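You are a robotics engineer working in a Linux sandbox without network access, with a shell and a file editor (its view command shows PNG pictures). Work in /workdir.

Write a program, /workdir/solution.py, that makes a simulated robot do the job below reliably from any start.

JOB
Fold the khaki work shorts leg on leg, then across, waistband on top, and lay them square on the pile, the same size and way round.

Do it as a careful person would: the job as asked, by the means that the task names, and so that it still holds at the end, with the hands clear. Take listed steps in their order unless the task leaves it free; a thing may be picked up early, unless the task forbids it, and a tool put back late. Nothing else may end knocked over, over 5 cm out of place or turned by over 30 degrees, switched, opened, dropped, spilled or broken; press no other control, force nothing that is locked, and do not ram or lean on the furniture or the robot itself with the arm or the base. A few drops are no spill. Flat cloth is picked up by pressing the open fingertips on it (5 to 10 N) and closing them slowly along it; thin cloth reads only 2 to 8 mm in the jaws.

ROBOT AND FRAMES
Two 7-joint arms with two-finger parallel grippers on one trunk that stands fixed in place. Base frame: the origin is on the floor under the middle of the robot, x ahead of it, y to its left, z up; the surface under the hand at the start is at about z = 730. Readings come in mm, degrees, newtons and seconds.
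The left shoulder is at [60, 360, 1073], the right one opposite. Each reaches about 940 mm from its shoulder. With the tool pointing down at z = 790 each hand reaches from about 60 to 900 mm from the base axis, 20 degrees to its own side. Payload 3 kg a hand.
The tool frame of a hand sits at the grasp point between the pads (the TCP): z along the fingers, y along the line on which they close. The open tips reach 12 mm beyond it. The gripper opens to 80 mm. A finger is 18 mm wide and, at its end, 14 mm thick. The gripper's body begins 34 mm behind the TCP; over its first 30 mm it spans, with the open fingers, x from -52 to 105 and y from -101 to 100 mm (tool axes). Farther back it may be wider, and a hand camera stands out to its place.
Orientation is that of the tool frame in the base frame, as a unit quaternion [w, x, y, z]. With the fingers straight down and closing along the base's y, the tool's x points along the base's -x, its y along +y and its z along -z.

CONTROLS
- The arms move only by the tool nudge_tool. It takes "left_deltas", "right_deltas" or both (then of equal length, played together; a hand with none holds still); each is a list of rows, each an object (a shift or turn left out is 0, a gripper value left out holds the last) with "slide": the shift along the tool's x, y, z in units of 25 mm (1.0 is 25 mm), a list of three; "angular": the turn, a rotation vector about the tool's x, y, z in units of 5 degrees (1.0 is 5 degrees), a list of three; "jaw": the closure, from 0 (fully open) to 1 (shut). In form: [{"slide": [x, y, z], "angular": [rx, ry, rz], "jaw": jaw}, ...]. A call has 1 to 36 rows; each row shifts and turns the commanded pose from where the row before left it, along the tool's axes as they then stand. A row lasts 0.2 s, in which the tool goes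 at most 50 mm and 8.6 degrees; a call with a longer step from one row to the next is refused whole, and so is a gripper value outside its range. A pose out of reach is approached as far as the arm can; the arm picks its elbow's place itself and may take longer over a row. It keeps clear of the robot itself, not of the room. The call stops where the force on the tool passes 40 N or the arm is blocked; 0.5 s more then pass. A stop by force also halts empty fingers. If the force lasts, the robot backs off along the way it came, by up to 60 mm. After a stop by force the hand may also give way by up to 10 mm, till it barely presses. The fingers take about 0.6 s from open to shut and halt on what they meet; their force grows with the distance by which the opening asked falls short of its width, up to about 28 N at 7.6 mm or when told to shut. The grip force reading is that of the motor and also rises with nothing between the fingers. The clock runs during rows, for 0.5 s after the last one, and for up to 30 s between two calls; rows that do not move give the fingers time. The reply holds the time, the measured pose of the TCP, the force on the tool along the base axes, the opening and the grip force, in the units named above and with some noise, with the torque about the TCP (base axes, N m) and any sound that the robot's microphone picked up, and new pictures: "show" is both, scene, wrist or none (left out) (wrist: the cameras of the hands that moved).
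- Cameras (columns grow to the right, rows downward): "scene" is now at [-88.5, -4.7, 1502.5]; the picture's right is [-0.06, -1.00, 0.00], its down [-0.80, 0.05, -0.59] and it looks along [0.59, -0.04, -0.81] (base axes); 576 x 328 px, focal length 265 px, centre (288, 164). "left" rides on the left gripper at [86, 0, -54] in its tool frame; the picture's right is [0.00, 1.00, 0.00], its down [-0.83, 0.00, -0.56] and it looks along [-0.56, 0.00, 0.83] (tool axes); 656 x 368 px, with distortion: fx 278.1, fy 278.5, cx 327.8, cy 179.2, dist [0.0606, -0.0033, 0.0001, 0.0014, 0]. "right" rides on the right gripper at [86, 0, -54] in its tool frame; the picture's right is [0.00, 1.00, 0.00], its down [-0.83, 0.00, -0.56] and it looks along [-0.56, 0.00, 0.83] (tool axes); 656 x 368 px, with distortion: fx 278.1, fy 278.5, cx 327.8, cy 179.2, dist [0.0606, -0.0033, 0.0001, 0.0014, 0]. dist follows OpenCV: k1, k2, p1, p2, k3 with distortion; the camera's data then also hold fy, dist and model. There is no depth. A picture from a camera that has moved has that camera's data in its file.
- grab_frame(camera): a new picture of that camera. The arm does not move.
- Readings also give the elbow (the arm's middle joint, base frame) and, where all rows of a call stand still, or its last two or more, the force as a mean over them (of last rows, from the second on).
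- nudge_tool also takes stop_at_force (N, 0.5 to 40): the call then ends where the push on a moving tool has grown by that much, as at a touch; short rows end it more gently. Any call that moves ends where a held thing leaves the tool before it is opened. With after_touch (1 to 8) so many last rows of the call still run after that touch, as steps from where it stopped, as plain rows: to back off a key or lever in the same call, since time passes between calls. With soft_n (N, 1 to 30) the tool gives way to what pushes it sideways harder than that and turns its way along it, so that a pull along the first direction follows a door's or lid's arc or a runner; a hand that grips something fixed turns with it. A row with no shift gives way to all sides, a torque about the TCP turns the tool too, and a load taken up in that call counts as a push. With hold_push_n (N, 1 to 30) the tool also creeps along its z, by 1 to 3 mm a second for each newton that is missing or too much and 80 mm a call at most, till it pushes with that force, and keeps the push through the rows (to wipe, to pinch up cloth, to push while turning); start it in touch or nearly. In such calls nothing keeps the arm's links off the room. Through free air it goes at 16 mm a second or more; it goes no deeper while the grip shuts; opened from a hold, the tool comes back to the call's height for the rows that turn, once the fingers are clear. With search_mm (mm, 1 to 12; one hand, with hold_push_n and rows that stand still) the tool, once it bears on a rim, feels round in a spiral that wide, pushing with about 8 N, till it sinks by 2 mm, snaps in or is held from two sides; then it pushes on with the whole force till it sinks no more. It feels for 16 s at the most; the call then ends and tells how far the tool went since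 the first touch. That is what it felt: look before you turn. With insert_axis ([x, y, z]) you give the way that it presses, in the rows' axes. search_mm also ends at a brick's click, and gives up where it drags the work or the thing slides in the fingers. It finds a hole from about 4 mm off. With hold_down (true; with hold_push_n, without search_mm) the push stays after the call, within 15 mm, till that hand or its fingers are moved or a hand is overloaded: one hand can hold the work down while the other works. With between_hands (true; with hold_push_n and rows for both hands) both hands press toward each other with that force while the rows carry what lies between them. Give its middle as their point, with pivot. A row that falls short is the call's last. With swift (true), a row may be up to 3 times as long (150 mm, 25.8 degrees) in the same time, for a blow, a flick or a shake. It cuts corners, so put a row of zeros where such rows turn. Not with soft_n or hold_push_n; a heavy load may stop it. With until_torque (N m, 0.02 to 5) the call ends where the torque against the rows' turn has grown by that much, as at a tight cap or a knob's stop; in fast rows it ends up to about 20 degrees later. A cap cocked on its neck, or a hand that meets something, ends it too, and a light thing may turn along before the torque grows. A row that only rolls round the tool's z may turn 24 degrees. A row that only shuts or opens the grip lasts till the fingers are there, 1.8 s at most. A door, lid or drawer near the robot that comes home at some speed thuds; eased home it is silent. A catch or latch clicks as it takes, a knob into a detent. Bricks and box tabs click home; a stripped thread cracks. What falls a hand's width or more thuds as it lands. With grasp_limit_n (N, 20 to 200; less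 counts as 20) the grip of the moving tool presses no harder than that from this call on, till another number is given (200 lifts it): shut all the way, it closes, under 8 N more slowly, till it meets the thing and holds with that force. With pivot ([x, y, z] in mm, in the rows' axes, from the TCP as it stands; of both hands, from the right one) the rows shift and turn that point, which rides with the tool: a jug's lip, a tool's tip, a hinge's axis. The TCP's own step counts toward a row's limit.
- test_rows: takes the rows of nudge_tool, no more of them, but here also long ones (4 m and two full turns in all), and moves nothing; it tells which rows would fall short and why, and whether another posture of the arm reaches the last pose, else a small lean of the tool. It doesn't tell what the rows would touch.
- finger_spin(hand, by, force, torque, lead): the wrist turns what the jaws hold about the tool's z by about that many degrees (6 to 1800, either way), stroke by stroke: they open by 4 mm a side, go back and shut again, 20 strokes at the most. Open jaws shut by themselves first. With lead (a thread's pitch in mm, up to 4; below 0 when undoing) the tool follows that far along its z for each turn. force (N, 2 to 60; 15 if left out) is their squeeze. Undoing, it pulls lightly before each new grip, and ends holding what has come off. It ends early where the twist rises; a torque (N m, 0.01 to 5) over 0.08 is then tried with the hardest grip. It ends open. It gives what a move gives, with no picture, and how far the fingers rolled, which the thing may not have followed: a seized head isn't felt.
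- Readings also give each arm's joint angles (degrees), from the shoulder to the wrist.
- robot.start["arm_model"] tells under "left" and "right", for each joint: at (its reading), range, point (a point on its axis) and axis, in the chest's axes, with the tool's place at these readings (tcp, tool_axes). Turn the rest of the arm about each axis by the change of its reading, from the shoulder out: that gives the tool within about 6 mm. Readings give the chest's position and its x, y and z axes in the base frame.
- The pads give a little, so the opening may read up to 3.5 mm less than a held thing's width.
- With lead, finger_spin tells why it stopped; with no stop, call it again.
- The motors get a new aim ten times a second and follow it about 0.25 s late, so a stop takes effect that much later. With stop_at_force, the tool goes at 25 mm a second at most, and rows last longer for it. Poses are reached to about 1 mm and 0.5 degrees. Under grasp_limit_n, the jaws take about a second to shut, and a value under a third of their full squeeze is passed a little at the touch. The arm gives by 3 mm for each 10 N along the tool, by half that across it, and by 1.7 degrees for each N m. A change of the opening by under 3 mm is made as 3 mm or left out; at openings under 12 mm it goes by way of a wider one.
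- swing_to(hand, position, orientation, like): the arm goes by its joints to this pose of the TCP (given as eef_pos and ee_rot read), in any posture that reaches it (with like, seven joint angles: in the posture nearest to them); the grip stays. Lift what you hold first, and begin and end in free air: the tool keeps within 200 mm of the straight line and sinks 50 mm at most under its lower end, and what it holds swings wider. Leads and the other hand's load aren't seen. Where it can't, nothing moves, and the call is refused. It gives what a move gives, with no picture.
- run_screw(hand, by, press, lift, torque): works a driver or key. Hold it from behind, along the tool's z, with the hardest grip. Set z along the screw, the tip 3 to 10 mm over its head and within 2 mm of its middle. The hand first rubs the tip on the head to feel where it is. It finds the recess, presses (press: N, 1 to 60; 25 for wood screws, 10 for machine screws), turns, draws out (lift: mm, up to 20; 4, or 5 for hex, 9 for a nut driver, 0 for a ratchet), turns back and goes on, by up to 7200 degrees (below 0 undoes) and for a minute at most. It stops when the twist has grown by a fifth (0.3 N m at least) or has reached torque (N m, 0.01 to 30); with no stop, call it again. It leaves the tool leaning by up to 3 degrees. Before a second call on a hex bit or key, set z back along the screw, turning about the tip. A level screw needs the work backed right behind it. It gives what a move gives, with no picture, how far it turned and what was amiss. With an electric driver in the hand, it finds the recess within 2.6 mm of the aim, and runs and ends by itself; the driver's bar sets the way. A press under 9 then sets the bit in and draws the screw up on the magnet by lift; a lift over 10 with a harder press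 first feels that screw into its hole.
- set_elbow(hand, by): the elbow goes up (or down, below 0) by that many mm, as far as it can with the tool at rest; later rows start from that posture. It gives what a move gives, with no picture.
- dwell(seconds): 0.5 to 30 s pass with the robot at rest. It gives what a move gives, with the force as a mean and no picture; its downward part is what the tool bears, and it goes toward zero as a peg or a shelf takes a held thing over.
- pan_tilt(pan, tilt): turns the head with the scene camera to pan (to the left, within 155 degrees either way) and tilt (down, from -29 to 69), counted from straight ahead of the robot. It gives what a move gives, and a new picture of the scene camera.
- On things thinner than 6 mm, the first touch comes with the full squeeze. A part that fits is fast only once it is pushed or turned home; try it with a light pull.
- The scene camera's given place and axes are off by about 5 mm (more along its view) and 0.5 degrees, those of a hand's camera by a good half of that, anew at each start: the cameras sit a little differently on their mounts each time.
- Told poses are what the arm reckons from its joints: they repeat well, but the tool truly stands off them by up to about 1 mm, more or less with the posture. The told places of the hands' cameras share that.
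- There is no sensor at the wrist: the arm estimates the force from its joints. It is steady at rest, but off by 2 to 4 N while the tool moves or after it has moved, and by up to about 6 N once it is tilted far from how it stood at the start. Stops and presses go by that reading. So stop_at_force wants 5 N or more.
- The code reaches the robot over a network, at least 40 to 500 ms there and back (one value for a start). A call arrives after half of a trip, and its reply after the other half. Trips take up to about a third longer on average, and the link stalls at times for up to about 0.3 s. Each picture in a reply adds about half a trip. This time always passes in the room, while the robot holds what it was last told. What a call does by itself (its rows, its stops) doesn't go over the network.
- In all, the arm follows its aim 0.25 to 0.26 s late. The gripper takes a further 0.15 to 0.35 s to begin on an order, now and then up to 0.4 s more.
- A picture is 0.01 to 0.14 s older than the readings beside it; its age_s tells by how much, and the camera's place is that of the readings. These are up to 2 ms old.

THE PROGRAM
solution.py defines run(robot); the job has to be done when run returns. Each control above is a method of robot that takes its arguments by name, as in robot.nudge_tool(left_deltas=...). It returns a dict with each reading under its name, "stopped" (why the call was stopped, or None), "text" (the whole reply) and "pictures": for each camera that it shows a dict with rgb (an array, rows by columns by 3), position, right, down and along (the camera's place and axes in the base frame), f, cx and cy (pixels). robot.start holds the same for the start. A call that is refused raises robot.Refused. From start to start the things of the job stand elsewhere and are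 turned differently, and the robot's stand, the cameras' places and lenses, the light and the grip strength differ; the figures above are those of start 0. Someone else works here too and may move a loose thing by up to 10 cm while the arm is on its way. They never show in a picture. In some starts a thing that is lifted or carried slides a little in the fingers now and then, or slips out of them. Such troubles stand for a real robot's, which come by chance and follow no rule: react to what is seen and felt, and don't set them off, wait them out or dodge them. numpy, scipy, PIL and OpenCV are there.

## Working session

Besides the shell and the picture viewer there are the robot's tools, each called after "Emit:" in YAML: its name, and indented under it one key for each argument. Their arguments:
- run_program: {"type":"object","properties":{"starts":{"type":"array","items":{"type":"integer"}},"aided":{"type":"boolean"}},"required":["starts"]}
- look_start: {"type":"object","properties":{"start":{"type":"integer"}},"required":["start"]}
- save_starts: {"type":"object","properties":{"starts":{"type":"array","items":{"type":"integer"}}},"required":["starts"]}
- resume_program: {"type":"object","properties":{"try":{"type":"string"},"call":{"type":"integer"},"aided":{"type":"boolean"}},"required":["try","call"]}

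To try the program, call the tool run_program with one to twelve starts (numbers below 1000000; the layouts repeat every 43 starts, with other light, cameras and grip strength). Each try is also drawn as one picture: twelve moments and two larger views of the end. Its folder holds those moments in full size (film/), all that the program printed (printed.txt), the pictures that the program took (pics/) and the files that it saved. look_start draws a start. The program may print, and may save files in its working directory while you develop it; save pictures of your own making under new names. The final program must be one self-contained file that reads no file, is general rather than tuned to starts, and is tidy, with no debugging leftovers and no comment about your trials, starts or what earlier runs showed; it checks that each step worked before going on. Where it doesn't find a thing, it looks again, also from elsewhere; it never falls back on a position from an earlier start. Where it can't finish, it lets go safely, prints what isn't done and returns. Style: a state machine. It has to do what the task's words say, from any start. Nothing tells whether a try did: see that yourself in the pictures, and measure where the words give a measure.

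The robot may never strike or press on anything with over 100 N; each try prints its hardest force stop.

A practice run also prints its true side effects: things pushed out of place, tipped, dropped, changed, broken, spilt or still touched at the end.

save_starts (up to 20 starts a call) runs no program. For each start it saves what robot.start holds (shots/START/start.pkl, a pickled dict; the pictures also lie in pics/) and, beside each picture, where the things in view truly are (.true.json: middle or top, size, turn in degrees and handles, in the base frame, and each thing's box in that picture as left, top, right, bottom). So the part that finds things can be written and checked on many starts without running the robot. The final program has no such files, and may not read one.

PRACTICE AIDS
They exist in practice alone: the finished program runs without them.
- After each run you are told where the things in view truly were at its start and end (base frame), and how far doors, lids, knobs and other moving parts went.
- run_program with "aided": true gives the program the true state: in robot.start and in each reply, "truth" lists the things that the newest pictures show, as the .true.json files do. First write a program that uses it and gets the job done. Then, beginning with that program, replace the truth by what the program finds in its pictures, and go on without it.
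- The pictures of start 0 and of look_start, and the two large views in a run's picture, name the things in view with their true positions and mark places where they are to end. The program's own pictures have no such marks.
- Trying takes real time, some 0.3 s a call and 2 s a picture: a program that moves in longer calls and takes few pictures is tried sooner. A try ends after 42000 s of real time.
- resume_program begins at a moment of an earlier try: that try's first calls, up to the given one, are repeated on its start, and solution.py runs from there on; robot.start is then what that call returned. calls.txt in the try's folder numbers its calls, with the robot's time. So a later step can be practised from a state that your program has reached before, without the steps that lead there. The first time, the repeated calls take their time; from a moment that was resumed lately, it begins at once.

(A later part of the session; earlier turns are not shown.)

View /workdir/m0.png

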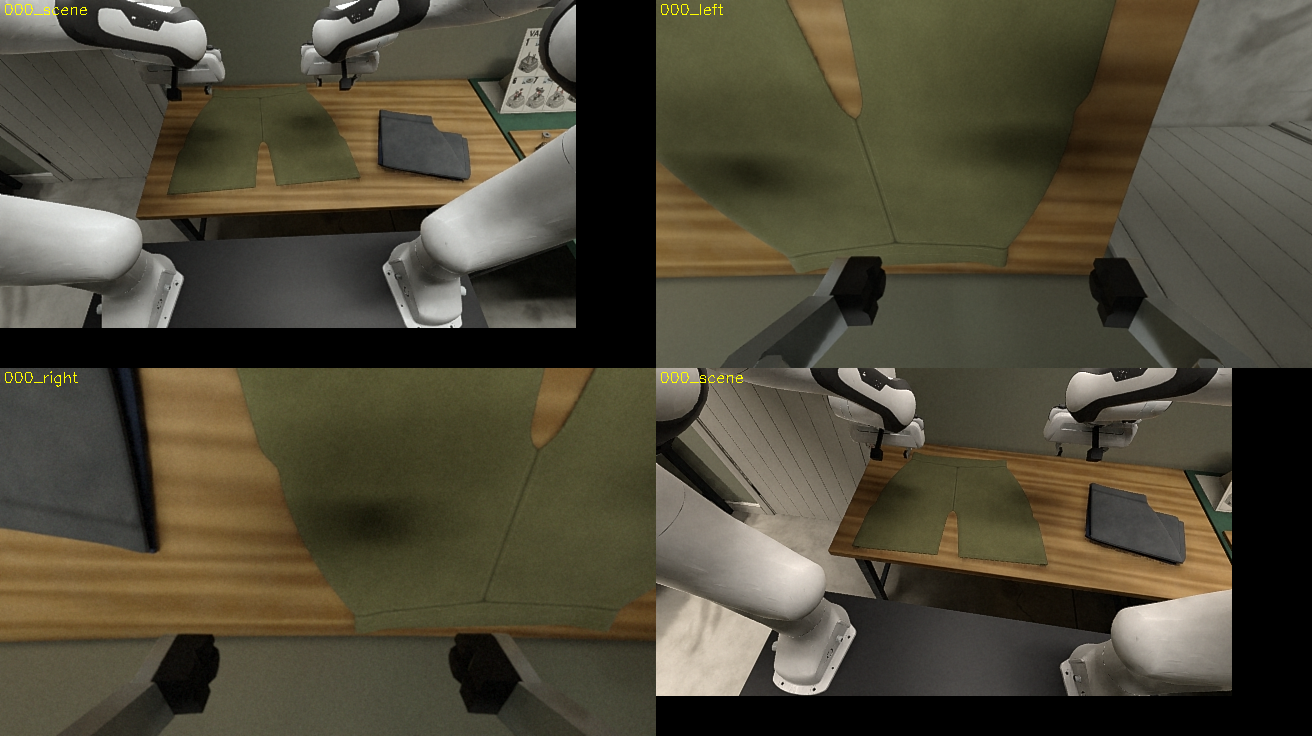

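```bash
cd /workdir; ls; wc -l src/*; cat src/a_head.py src/b_vision.py
```

```text
__pycache__
dev
m0.png
m1.png
pics
runs
shots
solution.py
src
src_old1
start0
tools.py
  119 src/a_head.py
  101 src/b_vision.py
   74 src/c_arms.py
  145 src/d_plan.py
  177 src/e_job.py
  616 total
"""Fold the khaki shorts leg on leg, then across, and lay them square on the pile.

The left leg is folded onto the right one by its two outer corners. Both hands then pinch the
piece along the line of the cross fold, lift it so that it hangs double, and lay it down on the
pile from the far edge to the near one. A pile that the left hand cannot reach is drawn nearer
first and pushed back to its place afterwards.

Lengths are in mm, angles in degrees, forces in N. A garment's own frame has x toward its
waistband and y to the left.
"""
import math

import cv2
import numpy as np
from scipy.spatial.transform import Rotation

HANDS = ("left", "right")
TABLE_Z = 730
UP = np.array([0.0, 0.0, 1.0])
SHOULDERS = {"left": np.array([60.0, 360.0, 1073.0]), "right": np.array([60.0, -360.0, 1073.0])}


class Trouble(Exception):
    """A step did not work out."""


# ---------------------------------------------------------------- geometry

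def turn(axis, degrees):
    """Rotation matrix about the axis "x", "y" or "z"."""
    return Rotation.from_euler(axis, degrees, degrees=True).as_matrix()


def fingers_down(yaw=0.0, lean=0.0):
    """Tool axes with the hand camera facing the heading yaw and the tips leaning that way."""
    return turn("z", yaw) @ turn("y", -lean) @ np.diag([-1.0, 1.0, -1.0])


def within_reach(hand, position, axes):
    """Whether the arm gets to this tool pose without being fully stretched or fully bent."""
    to_flange = position - 207 * axes[:, 2] - SHOULDERS[hand]
    along = to_flange @ axes[:, 2]
    across = math.sqrt(to_flange @ to_flange - along ** 2)
    return 225 < math.hypot(across - 88, along) < 705


def reachable(waypoints):
    return all(within_reach(hand, *pose) for poses in waypoints for hand, pose in poses.items())


def moved(pose, by):
    return pose[0] + by, pose[1]


class Place:
    """Where a flat thing lies: its origin and its heading."""

    def __init__(self, xy, yaw):
        self.xy = np.array(xy[:2], float)
        self.yaw = float(yaw)
        self.axes = turn("z", yaw)

    def at(self, x, y, z=0.0):
        """A point of the thing's own frame, in the base frame."""
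        return self.axes @ [x, y, z] + [*self.xy, 0.0]

    def to_base(self, points):
        return points @ self.axes.T + [*self.xy, 0.0]

    def to_own(self, points):
        return (points - np.array([*self.xy, 0.0])) @ self.axes

    def shifted(self, by):
        return Place(self.xy + by[:2], self.yaw)


class Outline:
    """Evenly spread points on a thing's rim, given anticlockwise as (x, y, height over the table)."""

    SPACING = 5.0

    def __init__(self, corners):
        corners = np.array(corners, float) + [0, 0, TABLE_Z]
        points, normals = [], []
        for start, end in zip(corners, corners[1:]):
            dx, dy = (end - start)[:2]
            length = math.hypot(dx, dy)
            count = max(1, round(length / self.SPACING))
            points += [start + (end - start) * (i + 0.5) / count for i in range(count)]
            normals += [[dy / length, -dx / length, 0.0]] * count
        self.points, self.normals = np.array(points), np.array(normals)


def mirrored(corners):
    return [(x, -y, height) for x, y, height in reversed(corners)]


# The open shorts, from the middle of the waistband.
LENGTH, WAIST, HEM = 479, 196, 317
LEFT_HALF = [(0, 0, 4), (0, 140, 6), (0, WAIST, 13), (-44, 199, 9), (-101, 233, 5), (-167, 260, 4),
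             (-217, 273, 4), (-287, 285, 4), (-319, 302, 4), (-LENGTH, HEM, 4), (-LENGTH, 190, 4),
             (-LENGTH, 31, 4), (-307, 14, 4), (-295, 0, 4)]
OPEN_SHORTS = Outline(LEFT_HALF + mirrored(LEFT_HALF)[1:])
LEFT_WAIST, RIGHT_WAIST = Outline(LEFT_HALF[:6]), Outline(mirrored(LEFT_HALF[:6]))
LEFT_HEM, RIGHT_HEM = Outline(LEFT_HALF[8:11]), Outline(mirrored(LEFT_HALF[8:11]))

# The shorts folded leg on leg, in the same frame.
FOLD_EDGE = -7
HALVED_SHORTS = Outline([(0, -WAIST, 22), (0, FOLD_EDGE, 18), (-295, FOLD_EDGE, 8)]
                        + mirrored(LEFT_HALF[3:-1]) + [(0, -WAIST, 12)])

# The pile, from its middle: the waistband lies at the far edge, the legs show on the right.
PILE_HEIGHT = 32
PILE_FAR, PILE_NEAR, PILE_LEFT, PILE_RIGHT = 135, -133, 153, -150
PILE_RIM = [(130, -37), (PILE_FAR + 5, PILE_LEFT), (-128, PILE_LEFT + 3), (PILE_NEAR, -118),
            (-100, -134), (46, PILE_RIGHT), (63, -132), (62, -56), (90, -39), (130, -37)]
PILE = Outline([(x, y, PILE_HEIGHT - 6) for x, y in PILE_RIM])
FULL_PILE = Outline([(x, y, PILE_HEIGHT + 15) for x, y in PILE_RIM])


# ---------------------------------------------------------------- vision

class View:
    """One picture, which tells for points of the room whether bare table shows there."""

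    def __init__(self, picture, on_hand):
        self.camera = picture
        self.blur = 5 if on_hand else 14
        logs = np.log(cv2.GaussianBlur(picture["rgb"].astype(np.float32), (0, 0), 0.8) + 3)
        self.redness = logs[..., 0] - logs[..., 1]
        self.blueness = logs[..., 2] - logs[..., 1]
        self.wood_level = self._wood_level()

    def _wood_level(self):
        """The redness that parts the wood from cloth in this light."""
        values = self.redness.clip(-0.15, 0.6)
        level = 0.2
        for _ in range(10):
            low, high = values[values <= level], values[values > level]
            if min(len(low), len(high)) < 100:
                break
            level = min((np.median(low) + np.median(high)) / 2, np.median(low) + 0.16)
        return level

    def sample(self, image, points):
        """The image's values where the points (rows by columns by 3) show, NaN out of sight."""
        camera = self.camera
        rays = points - np.array(camera["position"])
        depth = np.maximum(rays @ np.array(camera["along"]), 1e-3)
        x, y = rays @ np.array(camera["right"]) / depth, rays @ np.array(camera["down"]) / depth
        k1, k2, p1, p2, k3 = camera.get("dist", [0] * 5)
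        r2 = np.minimum(x * x + y * y, 4.0)
        gain = 1 + r2 * (k1 + r2 * (k2 + r2 * k3))
        column = camera["cx"] + camera["f"] * (x * gain + 2 * p1 * x * y + p2 * (r2 + 2 * x * x))
        row = camera["cy"] + camera.get("fy", camera["f"]) * (
            y * gain + 2 * p2 * x * y + p1 * (r2 + 2 * y * y))
        column, row = (np.where(r2 < 4.0, v, -9).astype(np.float32) for v in (column, row))
        return cv2.remap(image, column, row, cv2.INTER_LINEAR, borderValue=math.nan)

    def wood(self, points):
        """1 where the table shows, -1 where something else does, 0 out of sight."""
        return np.nan_to_num(np.tanh((self.sample(self.redness, points) - self.wood_level) / 0.04))


def search(view, outline, guess, spread, twist):
    """The place near the guess at which the outline best parts cloth from wood."""
    cell, band = 3.0, (0.5 * view.blur, view.blur, 1.5 * view.blur)
    middle = outline.points.mean(axis=0)
    radius = int(np.linalg.norm(outline.points - middle, axis=1).max() / cell) + 9
    steps = np.arange(-radius - int(spread / cell), radius + int(spread / cell) + 1) * cell
    grid = np.stack(np.meshgrid(steps, steps, [0.0], indexing="ij"), axis=-1)[:, :, 0]
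    centre = guess.to_base(middle)
    wood = view.wood(grid + centre).astype(np.float32)
    best_score, best = -math.inf, guess
    for yaw in guess.yaw + np.linspace(-twist, twist, 2 * math.ceil(twist / 2.5) + 1):
        axes = turn("z", yaw)
        kernel = np.zeros((2 * radius + 1, 2 * radius + 1), np.float32)
        for offset in band + tuple(-v for v in band):
            cells = (outline.points - middle + offset * outline.normals) @ axes.T / cell
            rows, columns = np.round(cells[:, :2].T).astype(int) + radius
            np.add.at(kernel, (rows, columns), np.sign(offset))
        scores = cv2.matchTemplate(wood, kernel, cv2.TM_CCORR)
        if scores.max() > best_score:
            row, column = np.unravel_index(scores.argmax(), scores.shape)
            found = centre + grid[row + radius, column + radius]
            best_score, best = scores.max(), Place(found - axes @ middle, yaw)
    return best


def rim_offsets(view, outline, place, window):
    """How far outside each point of the outline the cloth ends; NaN where no rim shows."""
    side = view.blur
    offsets = np.arange(-window - side, window + side) + 0.5
    normals = outline.normals @ place.axes.T
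    wood = view.wood(place.to_base(outline.points)[:, None] + offsets[:, None] * normals[:, None])
    sums = np.pad(wood.cumsum(axis=1), ((0, 0), (1, 0)))
    steps = (sums[:, 2 * side:] - 2 * sums[:, side:-side] + sums[:, :-2 * side]) / (2 * side)
    return np.where(steps.max(axis=1) > 0.6, steps.argmax(axis=1) - window, np.nan)


def locate(views, outline, guess, spread, twist, share=0.5):
    """The outline's place in the views, or None if less than this share of it is seen to fit."""
    place = search(views[0], outline, guess, spread, twist)
    middle = outline.points.mean(axis=0)
    arms = outline.points - middle
    levers = arms[:, 0] * outline.normals[:, 1] - arms[:, 1] * outline.normals[:, 0]
    effects = np.tile(np.column_stack([outline.normals[:, :2], levers / 100]), (len(views), 1))
    for window in (14, 14, 10, 10, 10):
        offsets = np.concatenate([rim_offsets(view, outline, place, window) for view in views])
        weights = np.nan_to_num(1 / (1 + (offsets / (0.4 * window)) ** 2))
        weighted = effects.T * weights
        dx, dy, twisted = np.linalg.solve(weighted @ effects + np.eye(3),
                                          weighted @ np.nan_to_num(offsets))
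        yaw = place.yaw + math.degrees(twisted / 100)
        place = Place(place.to_base(middle + [dx, dy, 0]) - turn("z", yaw) @ middle, yaw)
    fits = (np.abs(offsets) <= views[0].blur).reshape(len(views), -1).any(axis=0)
    normals = outline.normals[fits, :2]
    pinned_both_ways = np.linalg.eigvalsh(normals.T @ normals)[0] * Outline.SPACING > 15
    return place if fits.mean() >= share and pinned_both_ways else None
```

```bash
cd /workdir; cat src/c_arms.py src/d_plan.py
```

```text
# ---------------------------------------------------------------- arms

class Arms:
    """Moves the hands through waypoints, each a dict of hand: (position, axes)."""

    MAX_ROWS = 36

    def __init__(self, robot):
        self.robot = robot
        self.readings = robot.start

    def pose(self, hand):
        w, x, y, z = self.readings[hand + "_ee_rot"]
        return (np.array(self.readings[hand + "_eef_pos"], float),
                Rotation.from_quat([x, y, z, w]).as_matrix())

    def holds_cloth(self, hand, thickness=1.0):
        return thickness <= self.readings[hand + "_width"] < 20

    def view(self, camera):
        return View(self.robot.grab_frame(camera=camera)["pictures"][camera], camera in HANDS)

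    def move(self, *waypoints, step=30, slack=10, opening=None, **options):
        path = self._path(waypoints, step)
        calls = math.ceil(len(path) / self.MAX_ROWS)
        for part in np.array_split(np.array(path, dtype=object), calls):
            rows = {hand + "_deltas": self._rows(hand, part, opening) for hand in part[0]}
            self.readings = self.robot.nudge_tool(**rows, **options)
            if self.readings["stopped"]:
                raise Trouble(f"a move was stopped: {self.readings['stopped']}")
            for hand, (position, _) in part[-1].items():
                if np.linalg.norm(self.pose(hand)[0] - position) > slack:
                    raise Trouble(f"the {hand} hand did not get to {position.round()}")

    def _path(self, waypoints, step):
        """The waypoints cut into steps that one row can make."""
        path = [{hand: self.pose(hand) for hand in waypoints[0]}]
        for goal in waypoints:
            start = path[-1]
            shifts = {hand: goal[hand][0] - start[hand][0] for hand in start}
            turns = {hand: Rotation.from_matrix(start[hand][1].T @ goal[hand][1]) for hand in start}
            count = max(1, *(math.ceil(np.linalg.norm(shift) / step) for shift in shifts.values()),
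                        *(math.ceil(math.degrees(t.magnitude()) / 6.5) for t in turns.values()))
            for share in np.arange(1, count + 1) / count:
                path.append({hand: (position + share * shifts[hand], axes @ Rotation.from_rotvec(
                    share * turns[hand].as_rotvec()).as_matrix())
                    for hand, (position, axes) in start.items()})
        return path[1:]

    def _rows(self, hand, path, opening):
        position, axes = self.pose(hand)
        jaw = {} if opening is None else {"jaw": 1 - opening / 80}
        rows = []
        for poses in path:
            goal, goal_axes = poses[hand]
            angles = Rotation.from_matrix(axes.T @ goal_axes).as_rotvec(degrees=True)
            rows.append({"slide": (axes.T @ (goal - position) / 25).tolist(),
                         "angular": (angles / 5).tolist(), **jaw})
            position, axes = goal, goal_axes
        return rows

    def set_jaws(self, hands, openings, **options):
        rows = [{"jaw": float(1 - opening / 80)} for opening in openings]
        self.readings = self.robot.nudge_tool(**{hand + "_deltas": rows for hand in hands}, **options)

    def pinch(self, poses, opening):
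        """Press the open fingertips on the cloth under these poses and close them along it."""
        self.move({hand: moved(pose, 35 * UP) for hand, pose in poses.items()}, opening=opening)
        self.move(poses)
        self.set_jaws(poses, [opening] * 10, hold_push_n=7)
        self.set_jaws(poses, [*np.linspace(opening, 0, 6)[1:], 0], hold_push_n=7)
        self.set_jaws(poses, [0, 0])


# ---------------------------------------------------------------- plans

CORNER_ANGLE = 40
WAIST_BITE, HEM_BITE = 50, 50
WAIST_INSET = 32
WAIST_GATHER, HEM_GATHER = 24, 12
SIDE_SEAM = 484


def waist_grip(shorts):
    """The left hand takes the left end of the waistband from the side."""
    return shorts.at(-WAIST_INSET, WAIST, TABLE_Z + 22), fingers_down(shorts.yaw, 15)


def hem_grip(shorts):
    """The right hand takes the left leg's outer corner across its tip, leaning as its reach needs."""
    position = shorts.at(-LENGTH + 8, HEM - 9, TABLE_Z + 20)
    for lean in (-6, 0, 6, 12, 17, 21):
        axes = fingers_down(shorts.yaw + CORNER_ANGLE, lean)
        if within_reach("right", position, axes):
            break
    return (position, axes), lean


class LegFold:
    """The arcs on which the two held corners go over onto the right half of the shorts."""

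    def __init__(self, waist, hem, hem_lean):
        """waist and hem are the shorts' place as judged at either of the two right corners."""
        self.waist, self.hem, self.hem_lean = waist, hem, hem_lean
        side = waist.at(0, -WAIST) - hem.at(-LENGTH, -HEM)
        self.yaw = math.degrees(math.atan2(side[1], side[0]) - math.atan2(HEM - WAIST, LENGTH))
        for self.end_lean in np.arange(min(hem_lean, 0), -30, -4):
            if all(within_reach("right", *self._hem_pose(t)) for t in (0.75, 0.85, 0.92, 1)):
                break
        for self.end_roll in range(0, 21, 4):
            if all(within_reach("left", *self._waist_pose(t)) for t in (0.85, 0.92, 1)):
                break

    @staticmethod
    def _progress(phase):
        """How far over and how far up the corners are, and the height of the arcs' base line."""
        return ((1 - math.cos(math.pi * phase)) / 2, math.sin(math.pi * phase),
                TABLE_Z + 18 + 12 * phase)

    def _waist_pose(self, phase):
        over, rise, height = self._progress(phase)
        position = self.waist.at(-WAIST_INSET + 4 * over + 3 * rise,
                                 (WAIST - 24) - (2 * WAIST - 42) * over,
                                 height + 110 * rise + 0.4 * self.end_roll * over)
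        return position, (turn("z", self.yaw) @ turn("x", -self.end_roll * over)
                          @ fingers_down(0, 15 + 6 * over))

    def _hem_pose(self, phase):
        over, rise, height = self._progress(phase)
        position = self.hem.at(-LENGTH + 8 - 3 * rise,
                               (HEM - 22) - (2 * HEM - 41) * over, height + 170 * rise)
        return position, turn("z", self.yaw) @ turn("x", 20 * over) @ fingers_down(
            CORNER_ANGLE * (1 - 2 * over), self.hem_lean + (self.end_lean - self.hem_lean) * over)

    def poses(self, phase):
        return {"left": self._waist_pose(phase), "right": self._hem_pose(phase)}

    def arc(self, start, end):
        return [self.poses(t) for t in np.linspace(start, end, round(12 * abs(end - start)) + 1)[1:]]

    def corrected(self, hem):
        """The same fold for the right hem corner as it is seen.

        The right waist corner is hidden. It lies a waistband's width from where the left hand
        started, and a side seam's length from the hem corner.
        """
        x, y, _ = self.waist.to_own(hem.at(-LENGTH, -HEM))
        ahead = x + math.sqrt(SIDE_SEAM ** 2 - (y + WAIST) ** 2)
        return LegFold(Place(self.waist.at(ahead, 0), self.waist.yaw), hem, self.hem_lean)


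def drag_needed(at_waist, at_hem):
    """The shift of the open shorts that brings their right waist corner within the left hand's reach.

    They go to the left as far as the right hand can follow, and only then toward the table's edge.
    """
    shift = np.zeros(3)
    while shift[0] > -25:
        landing = at_waist.shifted(shift + [25, WAIST_GATHER, 0])
        if LegFold(landing, landing, 0).end_roll == 0:
            break
        further = shift + [0, 5, 0]
        can_follow = within_reach("right", *hem_grip(at_hem.shifted(further))[0])
        shift = further if can_follow else shift + [-5, 0, 0]
    return shift


CROSS_FOLD, SPLAY, SPAN = 261, 2, 207


def cross_grips(shorts, height):
    """Both hands astride the line of the cross fold, near its two ends."""
    left = shorts.at(-CROSS_FOLD, FOLD_EDGE - 28, TABLE_Z + height)
    axes = turn("z", shorts.yaw - SPLAY)
    return {"left": (left, axes @ fingers_down(-90, 15)),
            "right": (left - SPAN * axes[:, 1], axes @ fingers_down(90))}


def laying_path(pile):
    """The hands' way from over the pile down to its near edge.

    The shorts hang askew at first, the right hand higher, so that they touch down with their far
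    left corner while the left hand stays well short of it; they come level as they are laid.
    """
    end = pile.at(PILE_NEAR + 38, PILE_LEFT - 26, TABLE_Z + PILE_HEIGHT + 42)
    path = []
    for height, ahead, skew in ((215, 225, 30), (170, 195, 30), (140, 165, 25), (110, 135, 19.5),
                                (80, 108, 14), (40, 65, 7), (10, 25, 1), (0, 0, 0)):
        axes = turn("z", pile.yaw - SPLAY + skew) @ turn("x", -skew)
        left = end + ahead * axes[:, 0] + height * UP
        tilted = axes @ turn("y", -30)
        path.append({"left": (left, tilted @ fingers_down(-90, 35)),
                     "right": (left - (SPAN + 3) * axes[:, 1], tilted @ fingers_down(90))})
    return path


DRAW_ANGLE = 20


def pile_shift_needed(pile, margin):
    """The shortest shift, to the left and a little nearer, that brings the pile within reach."""
    way = turn("z", pile.yaw + DRAW_ANGLE)[:, 1]
    for distance in range(0, 300, 5):
        path = laying_path(pile.shifted(distance * way))
        if all(within_reach("left", *poses["left"]) for poses in path):
            break
    return (distance + margin) * way if distance else np.zeros(3)


def view_of_pile(pile):
    """The right hand's pose that puts its camera straight over the pile."""
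    axes = fingers_down(pile.yaw + 90, -25)
    return {"right": (pile.at(0, 0, TABLE_Z + 470) - axes @ [86, 0, -54], axes)}


PARKED = {"left": (np.array([560.0, 400.0, 1080.0]), fingers_down()),
          "right": (np.array([560.0, -400.0, 1080.0]), fingers_down())}
```

```bash
cd /workdir; cat src/e_job.py; cat dev/hook.py dev/build.sh dev/path2.py
```

```text
# ---------------------------------------------------------------- the job

class Job:
    """The state machine. Each state does one step, checks it and returns the next state."""

    def __init__(self, robot):
        self.robot = robot
        self.arms = Arms(robot)
        self.shorts = self.pile = self.pile_home = self.fold = None

    def run(self):
        state = self.survey
        while state:
            state = state()

    def survey(self):
        """Find the shorts and the pile with the head camera."""
        self.arms.move(PARKED, step=40, opening=80)
        for pan in (-14, 0, -28):
            view = View(self.robot.pan_tilt(pan=pan, tilt=52)["pictures"]["scene"], on_hand=False)
            self.shorts = locate([view], OPEN_SHORTS, Place((800, 50), 0), 300, 40, share=0.8)
            self.pile = locate([view], PILE, Place((550, -520), 0), 300, 50, share=0.7)
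            if self.shorts and self.pile:
                return self.take_corners
        raise Trouble("the shorts and the pile were not found")

    def corner_seen(self, hand, outline, guess, spread=60):
        place = locate([self.arms.view(hand)], outline, guess, spread, 10, share=0.25)
        if not place:
            raise Trouble(f"the {hand} hand does not see its corner of the shorts")
        return place

    def take_corners(self):
        """Pinch the left leg's hem corner and then the waistband's left end."""
        arms, shorts = self.arms, self.shorts
        waist, (hem, _) = waist_grip(shorts), hem_grip(shorts)
        over_waist = moved(waist, shorts.axes @ [-20, 0, 100])
        arms.move({"left": moved(over_waist, 50 * UP), "right": (np.array([390.0, -50.0, 930.0]), hem[1])},
                  {"left": over_waist, "right": moved(hem, shorts.axes @ [13, -15, 100])}, step=40)
        at_hem = self.corner_seen("right", LEFT_HEM, shorts)
        hem, lean = hem_grip(at_hem)
        arms.pinch({"right": hem}, HEM_BITE)
        arms.move({"right": hem})
        at_waist = self.corner_seen("left", LEFT_WAIST, shorts)
        arms.pinch({"left": waist_grip(at_waist)}, WAIST_BITE)
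        if not all(arms.holds_cloth(hand) for hand in HANDS):
            raise Trouble("a corner was missed")
        self.at_waist, self.at_hem = at_waist, at_hem
        return self.draw_shorts

    def draw_shorts(self):
        """Slide the shorts by the held corners till the left hand can reach across them."""
        shift = drag_needed(self.at_waist, self.at_hem)
        at_waist, at_hem = self.at_waist.shifted(shift), self.at_hem.shifted(shift)
        hem, lean = hem_grip(at_hem)
        if shift.any():
            self.arms.move({"left": moved(waist_grip(at_waist), 6 * UP), "right": moved(hem, 8 * UP)},
                           step=12, slack=25)
        left = self.shorts.axes[:, 1]
        self.fold = LegFold(at_waist.shifted(WAIST_GATHER * left), at_hem.shifted(HEM_GATHER * left), lean)
        return self.fold_over

    def fold_over(self):
        """Carry the corners over and look for their mates on the way."""
        arms, fold = self.arms, self.fold
        arms.move(*fold.arc(0, 2 / 3))
        self.fold = fold.corrected(self.corner_seen("right", RIGHT_HEM, fold.hem))
        return self.land_corners

    def land_corners(self):
        arms, fold = self.arms, self.fold
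        arms.move(*fold.arc(2 / 3, 1))
        return self.release_corners

    def release_corners(self):
        arms, fold = self.arms, self.fold
        arms.set_jaws(HANDS, [40])
        arms.set_jaws(["right"], [80])
        end, axes = fold.poses(1), turn("z", fold.yaw)
        arms.move({"left": moved(end["left"], axes @ [0, 0, 50]),
                   "right": moved(end["right"], axes @ [-10, -15, 50])}, slack=40)
        arms.move({"left": moved(end["left"], [-120, 60, 180]),
                   "right": (np.array([450.0, -200.0, 930.0]), end["right"][1])}, step=40, opening=80)
        self.shorts = Place(fold.waist.xy, fold.yaw)
        return self.bring_pile

    def look_at_pile(self, outline):
        self.arms.move({**PARKED, **view_of_pile(self.pile)}, step=40)
        view = self.arms.view("right")
        pile = locate([view], outline, self.pile, 110, 20, share=0.6)
        if not pile:
            raise Trouble("the pile was not found")
        self.pile = pile
        return view

    def bring_pile(self):
        """Measure the pile and, if it is out of the left hand's reach, draw it nearer."""
        self.look_at_pile(PILE)
        self.pile_home = self.pile_home or self.pile
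        shift = pile_shift_needed(self.pile, 10)
        if not shift.any():
            return self.take_across
        arms = self.arms
        press = self.pile.at(-5, 5, TABLE_Z + PILE_HEIGHT + 19), fingers_down(self.pile.yaw + 90)
        arms.move({"right": moved(press, 60 * UP)}, {"right": press})
        arms.set_jaws(["right"], [80] * 12, hold_push_n=6)
        press = moved(arms.pose("right"), -4 * UP)
        arms.move({"right": press})
        arms.move({"right": moved(arms.pose("right"), 1.1 * shift)}, step=6, slack=20)
        arms.move({"right": moved(arms.pose("right"), 80 * UP)})
        self.pile = self.pile.shifted(shift)
        return self.bring_pile

    def take_across(self):
        """Check the first fold, pinch all layers along the cross fold and lift them."""
        arms, shorts = self.arms, self.shorts
        arms.move({"left": (shorts.at(-CROSS_FOLD, 0, 1050), fingers_down(shorts.yaw - 90)),
                   "right": (shorts.at(-CROSS_FOLD, -270, 1050), fingers_down(shorts.yaw + 90))}, step=40)
        views = [arms.view(hand) for hand in HANDS]
        shorts = locate(views, HALVED_SHORTS, shorts, 110, 15, share=0.6)
        if not shorts:
            raise Trouble("the legs do not lie on each other")
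        self.shorts = shorts
        arms.move(cross_grips(shorts, 120), step=40)
        arms.pinch(cross_grips(shorts, 30), 80)
        arms.move(cross_grips(shorts, 320), step=25)
        if not all(arms.holds_cloth(hand, 5) for hand in HANDS):
            raise Trouble("not all layers were caught")
        return self.lay_on_pile

    def lay_on_pile(self):
        arms = self.arms
        path = laying_path(self.pile)
        arms.move(path[0], step=25)
        arms.view("right")
        arms.move(*path[1:], step=20)
        arms.set_jaws(HANDS, [40, 40])
        arms.move({hand: moved(pose, 20 * UP - 60 * pose[1][:, 2]) for hand, pose in path[-1].items()},
                  slack=40)
        arms.move({hand: moved(pose, self.pile.axes @ [60, 60 * (hand == "left"), 170])
                   for hand, pose in path[-1].items()}, opening=80, slack=40)
        return self.check_laying

    def check_laying(self):
        pile = self.pile
        self.arms.move({**PARKED, **view_of_pile(pile)}, step=40)
        self.arms.view("right")
        return self.return_pile

    def return_pile(self):
        """Push a pile that was drawn nearer back to its place, by the side of its lowest garment."""
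        arms, pile = self.arms, self.pile
        way = np.append(self.pile_home.xy - pile.xy, 0)
        distance = np.linalg.norm(way)
        if distance < 20:
            return self.finish
        forward, left, _ = way @ pile.axes
        reach = PILE_LEFT + 22
        touch = (pile.at(np.clip(reach * forward / left, -70, 70), reach, TABLE_Z + 20),
                 fingers_down(pile.yaw + 90, -30))
        start = moved(touch, -30 * way / distance)
        arms.move({"right": moved(start, 130 * UP)}, {"right": start})
        arms.move({"right": moved(touch, way)}, step=8)
        back = moved(touch, way * (1 - 30 / distance))
        arms.move({"right": back}, {"right": moved(back, 130 * UP)})
        self.pile = self.pile_home
        self.look_at_pile(FULL_PILE)
        return self.return_pile

    def finish(self):
        self.arms.move(PARKED, step=40)
        return None


def run(robot):
    Job(robot).run()


# ---- dev hook
import os, functools
def variant(name):
    for i in range(1000):
        try: os.mkdir(f'/tmp/var_{name}_{i}'); print('variant',i); return i
        except FileExistsError: pass
TR={}
def _r(v): return tuple(int(round(x)) for x in v)
def _keep(r):
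    for t in r.get('truth') or []:
        for k in ('khaki','grey'):
            if k in t['name']: TR[k]=t
def _garment(k):
    hl,hr,wr,wl=np.array(k['own_corners']); d=wr-hr
    S=Place(wr,math.degrees(math.atan2(d[1],d[0])-math.atan2(HEM-WAIST,LENGTH))); S=Place(S.at(0,WAIST),S.yaw)
    return S,f"yaw {S.yaw:.1f} at {_r(S.xy)} wl-wr {_r(S.to_own(wl)-S.to_own(wr))} hl-hr {_r(S.to_own(hl)-S.to_own(hr))} neck {_r(S.to_own(np.array(k['neck'])))} top {k['top_z']:.0f}"
def _onpile():
    k,g=TR['khaki'],TR['grey']; P=Place(g['centre'],g['yaw']+90); f=lambda p:_r(P.to_own(np.array(p)))
    C=[f(p) for p in k['corners']]; O=[f(p) for p in k['own_corners']]; N=f(k['neck']); A=np.array(C+O+[N])
    return f"a {A[:,0].min()}..{A[:,0].max()} n {A[:,1].min()}..{A[:,1].max()} size {np.ptp(A[:,1])}x{np.ptp(A[:,0])} top {k['top_z']:.0f} C {C} hl,hr,wr,wl {O} neck {N}"
class Spy:
    def __init__(s,r): s._r=r; s.start=r.start; s.Refused=r.Refused
    def __getattr__(s,n):
        def f(**k):
            r=getattr(s._r,n)(**k); _keep(r)
            x=[l[:230] for l in r['text'].splitlines() if any(w in l for w in ('short','stop','reach','clear','sound','blocked')) and 'shorts' not in l and 'so far' not in l]
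            if n=='nudge_tool' and abs(r['right_force'][2])>11: print('   F',r['clock'],r['right_force'],r['right_eef_pos'])
            if x: print('   !',r.get('clock'),x)
            return r
        return f
_run=run
def run(robot):
    try: _run(Spy(robot))
    except Exception as e:
        import traceback; print('EXC',repr(e),[(f.name,f.lineno) for f in traceback.extract_tb(e.__traceback__)][3:])
_locate=locate
def locate(views,outline,*a,**k):
    p=_locate(views,outline,*a,**k); name=[n for n,v in globals().items() if v is outline][0]
    if p is None: print('  ',name,'NONE'); return p
    sh=(np.abs([rim_offsets(v,outline,p,10) for v in views])<=views[0].blur).any(0).mean(); e=''
    c={'LEFT_HEM':(0,-LENGTH,HEM),'RIGHT_HEM':(1,-LENGTH,-HEM),'RIGHT_WAIST':(2,0,-WAIST),'LEFT_WAIST':(3,0,WAIST)}.get(name)
    if c and 'khaki' in TR: e=f" err {_r(p.at(*c[1:])[:2]-TR['khaki']['own_corners'][c[0]][:2])} moved {_r(p.at(*c[1:])[:2]-a[0].at(*c[1:])[:2])}"
    if 'PILE' in name and 'grey' in TR: e=f" err {_r(p.xy-TR['grey']['centre'][:2])} {p.yaw-TR['grey']['yaw']-90:.1f}"
    if name=='HALVED_SHORTS' and 'khaki' in TR: e=' TRUE '+_garment(TR['khaki'])[1]
    if name!='OPEN_SHORTS' and not (name in('LEFT_HEM','LEFT_WAIST','PILE') and e and np.abs(eval(e.split('err ')[1].split(')')[0]+')')).max()<(8 if views[0].blur<10 else 35)): print('  ',name,_r(p.xy),f'{p.yaw:.1f} sh {sh:.2f}{e}')
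    return p
def _wrap(name):
    f=getattr(Job,name)
    @functools.wraps(f)
    def g(self):
        n=f(self); r=self.arms.readings
        if name in ('take_corners','fold_over','take_across'): print(name,r['clock'],'w',r['left_width'],r['right_width'])
        if name=='check_laying' and 'grey' in TR: print('RESULT',r['clock'],_onpile())
        return n
    setattr(Job,name,g)
for _n in ('take_corners','fold_over','take_across','check_laying'): _wrap(_n)
_drag=drag_needed
def drag_needed(*a):
    d=_drag(*a); print('   drag',d[:2]); return d
#!/bin/bash
cd /workdir; cat src/[a-e]_*.py "$@" > solution.py; python3 -m py_compile solution.py
cat src/[a-e]_*.py > dev/core.py
def laying_path(pile):
    v=CUR
    end = pile.at(v['a'], v['n'], TABLE_Z + PILE_HEIGHT + v['z'])
    b=math.radians(v['skew']); touch=250*math.cos(b)+28*math.sin(b)-v['z']
    steps=[(touch+35,touch+v['extra']+5)]+[(h,h+v['extra']) for h in np.linspace(touch,40,5)]+[(10,10+0.6*v['extra']),(0,0)]
    path = []
    for height, ahead in steps:
        skew=v['skew']*min(1,height/(0.85*touch)); tilt=v['tilt']+(v['top']-v['tilt'])*min(1,height/v['ramp'])
        axes = turn("z", pile.yaw - v['splay'] + skew) @ turn("x", -skew)
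        left = end + ahead * axes[:, 0] + height * UP
        tilted = axes @ turn("y", -tilt)
        path.append({"left": (left, tilted @ fingers_down(-90, v['lean'])),
                     "right": (left - (SPAN + v['stretch']) * axes[:, 1], tilted @ fingers_down(90))})
    return path
BASE=dict(a=-104,n=127,z=42,splay=2,tilt=30,top=30,ramp=100,stretch=3,skew=30,extra=24,lean=35)
```

```bash
cd /workdir; cat dev/plan2.py dev/layouts.py dev/pile_of.py dev/v1.py dev/cross_only.py dev/lay_only.py; ls runs | tail -30; ls shots; ls shots/14; cat dev/mont.py dev/crop.py dev/top.py
```

```text
import sys; sys.path[:0]=['/workdir','/workdir/dev']
from core import *
from layouts import layouts
exec(open('dev/path2.py').read())
WALL={0:860,1:860,2:860,3:860,4:860,5:945,7:860,8:860,10:905,11:905,12:860,13:840,14:850,15:860,16:910,17:860,18:860,19:860}
BODY=np.array([[x,y,z] for x in(-52,105) for y in (-101,101) for z in (-34,-100)]+[[0,0,12]])
def ok(P,wall):
    path=laying_path(P)
    return all(within_reach('left',*p['left']) and max((q+BODY@R.T)[:,0].max() for q,R in p.values())<wall-20 for p in path)
for var in [dict(skew=30),dict(skew=25),dict(skew=20),dict(skew=25,top=45),dict(skew=35,top=45)]:
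    CUR={**BASE,**var}; line=[]
    for s,o,yaw,hl,hr,wr,wl,p in layouts():
        if not p: continue
        P=Place(*p); S=Place(o,yaw); S2=S.shifted(drag_needed(S,S)+[0,20,0])
        out=[]
        for e in (0,25):
            d=next((d for d in range(0,400,10) if ok(P.shifted(d*turn('z',P.yaw+30)[:,1]+[-e,0,0]),WALL[s])),999)
            P2=P.shifted(d*turn('z',P.yaw+30)[:,1]+[-e,0,0]); a=S2.to_base(HALVED_SHORTS.points)[:,:2]; b=P2.to_base(PILE.points)[:,:2]
            gap=np.linalg.norm(a[:,None]-b[None],axis=2).min(); near=b[:,0].min()-(WALL[s]-605)
            out.append(f"{d}"+(f"[g{gap:.0f}]" if gap<60 else '')+(f"[n{near:.0f}]" if near<20 and d else ''))
        if out[0]!='0': line.append(f"{s}:"+'/'.join(out))
    print(var,' '.join(line))
import json,glob,math,numpy as np
def layouts():
    out=[]
    for s in range(20):
        T=json.load(open(glob.glob(f'/workdir/shots/{s}/pics/*scene.true.json')[0]))['things']
        k=[t for t in T if 'khaki' in t['name']][0]; g=[t for t in T if 'grey' in t['name']]
        hl,hr,wr,wl=[np.array(c[:2]) for c in k['own_corners']]
        n=hl-hr; yaw=math.degrees(math.atan2(n[1],n[0]))-90
        out.append((s,(wl+wr)/2,yaw,hl,hr,wr,wl,(np.array(g[0]['centre'][:2]),g[0]['yaw']+90) if g else None))
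    return out
if __name__=='__main__':
    for s,o,yaw,hl,hr,wr,wl,p in layouts(): print(s,o.round(),round(yaw,1),'hl',hl,'hr',hr,'wr',wr,'pile',p)
import sys,glob; sys.path[:0]=['/workdir','/workdir/dev']
from tools import loadpic
from core import *
for d in sys.argv[1:]:
    fs=sorted(glob.glob(f'runs/{d}/pics/*.png')); i=[k for k,f in enumerate(fs) if 'left' in f][-1]
    p=loadpic(fs[i-1]); c=np.array(p['position'])
    P=locate([View(p,True)],PILE,Place(c,math.degrees(math.atan2(p['right'][1],p['right'][0]))+180),110,25,0.6)
    print(d,fs[i-1],P.xy.round(1),round((P.yaw+180)%360-180,1))
NAME='cross2'
SLOW=[list(np.linspace(80,0,17)[1:])+[0]]
VARIANTS=[dict(push=10),dict(seq=SLOW),dict(push=10,seq=SLOW),dict(push=5,seq=SLOW)]
def show(self,tag):
    self.robot.grab_frame(camera='right')
    r=self.arms.readings; S=self.shorts; k=TR['khaki']
    print('  ',tag,'w',r['left_width'],r['right_width'],'z',r['left_eef_pos'][2],r['right_eef_pos'][2],'hl,hr,wr,wl,neck',[_r(S.to_own(np.array(p))+[CROSS_FOLD,0,0]) for p in k['own_corners']+[k['neck']]])
def cross_run(self):
    i=variant(NAME); v={**PBASE,**VARIANTS[i%len(VARIANTS)]}; print(VARIANTS[i%len(VARIANTS)])
    arms=self.arms; p,R=arms.pose('left'); yaw=math.degrees(math.atan2(-R[1,0],-R[0,0]))+90
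    guess=Place(p+turn('z',yaw)@[CROSS_FOLD,0,0],yaw)
    shorts=self.shorts=locate([arms.view(h) for h in HANDS], HALVED_SHORTS, guess, 110, 15, share=0.6)

    arms.move(cross_grips(shorts, 120), step=40)
    poses=cross_grips(shorts, 30); o=v['opening']
    arms.move({hand: moved(pose, 35 * UP) for hand, pose in poses.items()}, opening=o); arms.move(poses)
    arms.set_jaws(poses, [o] * 10, hold_push_n=v['push'])
    for seq in v['seq']:
        arms.set_jaws(poses, seq, hold_push_n=v['push'])
        if v['pics']: show(self,'step')
    arms.set_jaws(poses, [0, 0]); show(self,'shut')
    arms.move(cross_grips(shorts, 320), step=25); show(self,'up')
PBASE=dict(opening=80,push=7,seq=[[64,48,32,16,0,0]],pics=False)
Job.run=cross_run
PILES={82.8:((545.6,-414),15.6),68.8:((548.5,-500.3),15.7),77.4:((562.1,-493.6),19.6)}
def lay_run(self):
    global CUR
    i=variant(NAME); CUR={**BASE,**VARIANTS[i%len(VARIANTS)]}
    self.pile=self.pile_home=Place(*PILES[min(PILES,key=lambda t:abs(t-self.robot.start['clock']))])
    print(VARIANTS[i%len(VARIANTS)], reachable(laying_path(self.pile)))
    self.lay_on_pile(); print('   q',_r(self.arms.readings['right_joint angles'])); self.check_laying()
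Job.run=lay_run
028_start2
028_start3
028_start5
028_start9
029_start3
030_start3
031_start9
032_start9
033_start3
034_start0
034_start10
034_start13
034_start17
034_start2
034_start5
035_start0
035_start13
035_start16
035_start17
035_start2
035_start9
036_start16
037_start16
038_start16
039_start13
040_start9
041_start0
042_start0
043_start0
044_start0
0
1
10
11
12
13
14
15
16
17
18
19
2
3
4
5
6
7
8
9
pics
start.pkl
import sys,cv2,numpy as np,os
# mont.py cols scale files...
cols=int(sys.argv[1]);sc=float(sys.argv[2]);fs=sys.argv[3:]
ims=[]
for f in fs:
    im=cv2.imread(f); im=cv2.resize(im,None,fx=sc,fy=sc,interpolation=cv2.INTER_CUBIC if sc>1 else cv2.INTER_AREA)
    cv2.putText(im,os.path.basename(f)[:-4],(3,14),0,0.5,(0,255,255),1); ims.append(im)
H=max(i.shape[0] for i in ims);W=max(i.shape[1] for i in ims)
rows=-(-len(ims)//cols);out=np.zeros((rows*H,cols*W,3),np.uint8)
for k,i in enumerate(ims): out[k//cols*H:k//cols*H+i.shape[0],k%cols*W:k%cols*W+i.shape[1]]=i
cv2.imwrite('/workdir/m0.png',out)
import sys,cv2,numpy as np,os
# crop.py cols scale x0 y0 x1 y1 files...
cols=int(sys.argv[1]);sc=float(sys.argv[2]);x0,y0,x1,y1=map(int,sys.argv[3:7]);fs=sys.argv[7:]
ims=[]
for f in fs:
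    im=cv2.imread(f)[y0:y1,x0:x1]; im=(255*(im/255.)**0.6).astype(np.uint8); im=cv2.resize(im,None,fx=sc,fy=sc,interpolation=cv2.INTER_CUBIC if sc>1 else cv2.INTER_AREA)
    cv2.putText(im,f.split('/')[-3][:3]+' '+os.path.basename(f)[:-4],(3,14),0,0.45,(0,255,255),1); ims.append(im)
H=max(i.shape[0] for i in ims);W=max(i.shape[1] for i in ims)
rows=-(-len(ims)//cols);out=np.zeros((rows*H,cols*W,3),np.uint8)
for k,i in enumerate(ims): out[k//cols*H:k//cols*H+i.shape[0],k%cols*W:k%cols*W+i.shape[1]]=i
cv2.imwrite('/workdir/m0.png',out)
import sys,os; sys.path.insert(0,'/workdir')
from tools import *
# top.py cols z x0 x1 y0 y1 mm_per_px files
cols=int(sys.argv[1]);z,x0,x1,y0,y1,s=map(float,sys.argv[2:8]);ims=[]
for f in sys.argv[8:]:
    im=top(loadpic(f),z,x0,x1,y0,y1,s)[...,::-1]; im=(255*(im/255.)**0.7).astype(np.uint8).copy()
    for x in range(int(x0//100+1)*100,int(x1),100):
        for y in range(int(y0//100+1)*100,int(y1),100): cv2.drawMarker(im,(int((y1-y)/s),int((x1-x)/s)),(255,255,255),0,5)
    cv2.putText(im,f.split('/')[-3]+' '+os.path.basename(f)[:-4],(3,14),0,0.45,(0,255,255),1); ims.append(im)
H,W=ims[0].shape[:2];rows=-(-len(ims)//cols);out=np.zeros((rows*H,cols*W,3),np.uint8)
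for k,i in enumerate(ims): out[k//cols*H:k//cols*H+H,k%cols*W:k%cols*W+W]=i
cv2.imwrite('/workdir/m0.png',out)
```

```bash
cd /workdir; ls shots/14/pics; cat shots/14/pics/*scene*.true.json | head -120
```

```text
000_left.json
000_left.png
000_left.true.json
000_right.json
000_right.png
000_right.true.json
000_scene.json
000_scene.png
000_scene.true.json
{"time_s": 0.0, "things": [{"name": "khaki work shorts", "centre": [575.0, 62.0, 733.0], "corners": [[320.0, 366.0, 736.0], [355.0, -268.0, 736.0], [827.0, -122.0, 736.0], [805.0, 270.0, 741.0]], "top_z": 748.0, "own_corners": [[320.0, 366.0, 736.0], [355.0, -268.0, 736.0], [827.0, -122.0, 736.0], [805.0, 270.0, 741.0]], "lies_open": 1.0, "neck": [817.0, 76.0, 732.0], "box": [167, 84, 361, 195]}, {"name": "folded grey shorts", "centre": [481.0, -522.0, 754.0], "size": [317.0, 278.0, 16.0], "yaw": -103.0, "tilt": 0, "foot_top_z": [746.0, 762.0], "box": [380, 109, 471, 180]}, {"name": "folded blue shorts", "centre": [479.0, -511.0, 738.0], "size": [317.0, 278.0, 16.0], "yaw": -105.0, "tilt": 0, "foot_top_z": [727.0, 748.0], "box": [378, 110, 463, 182]}]}
```

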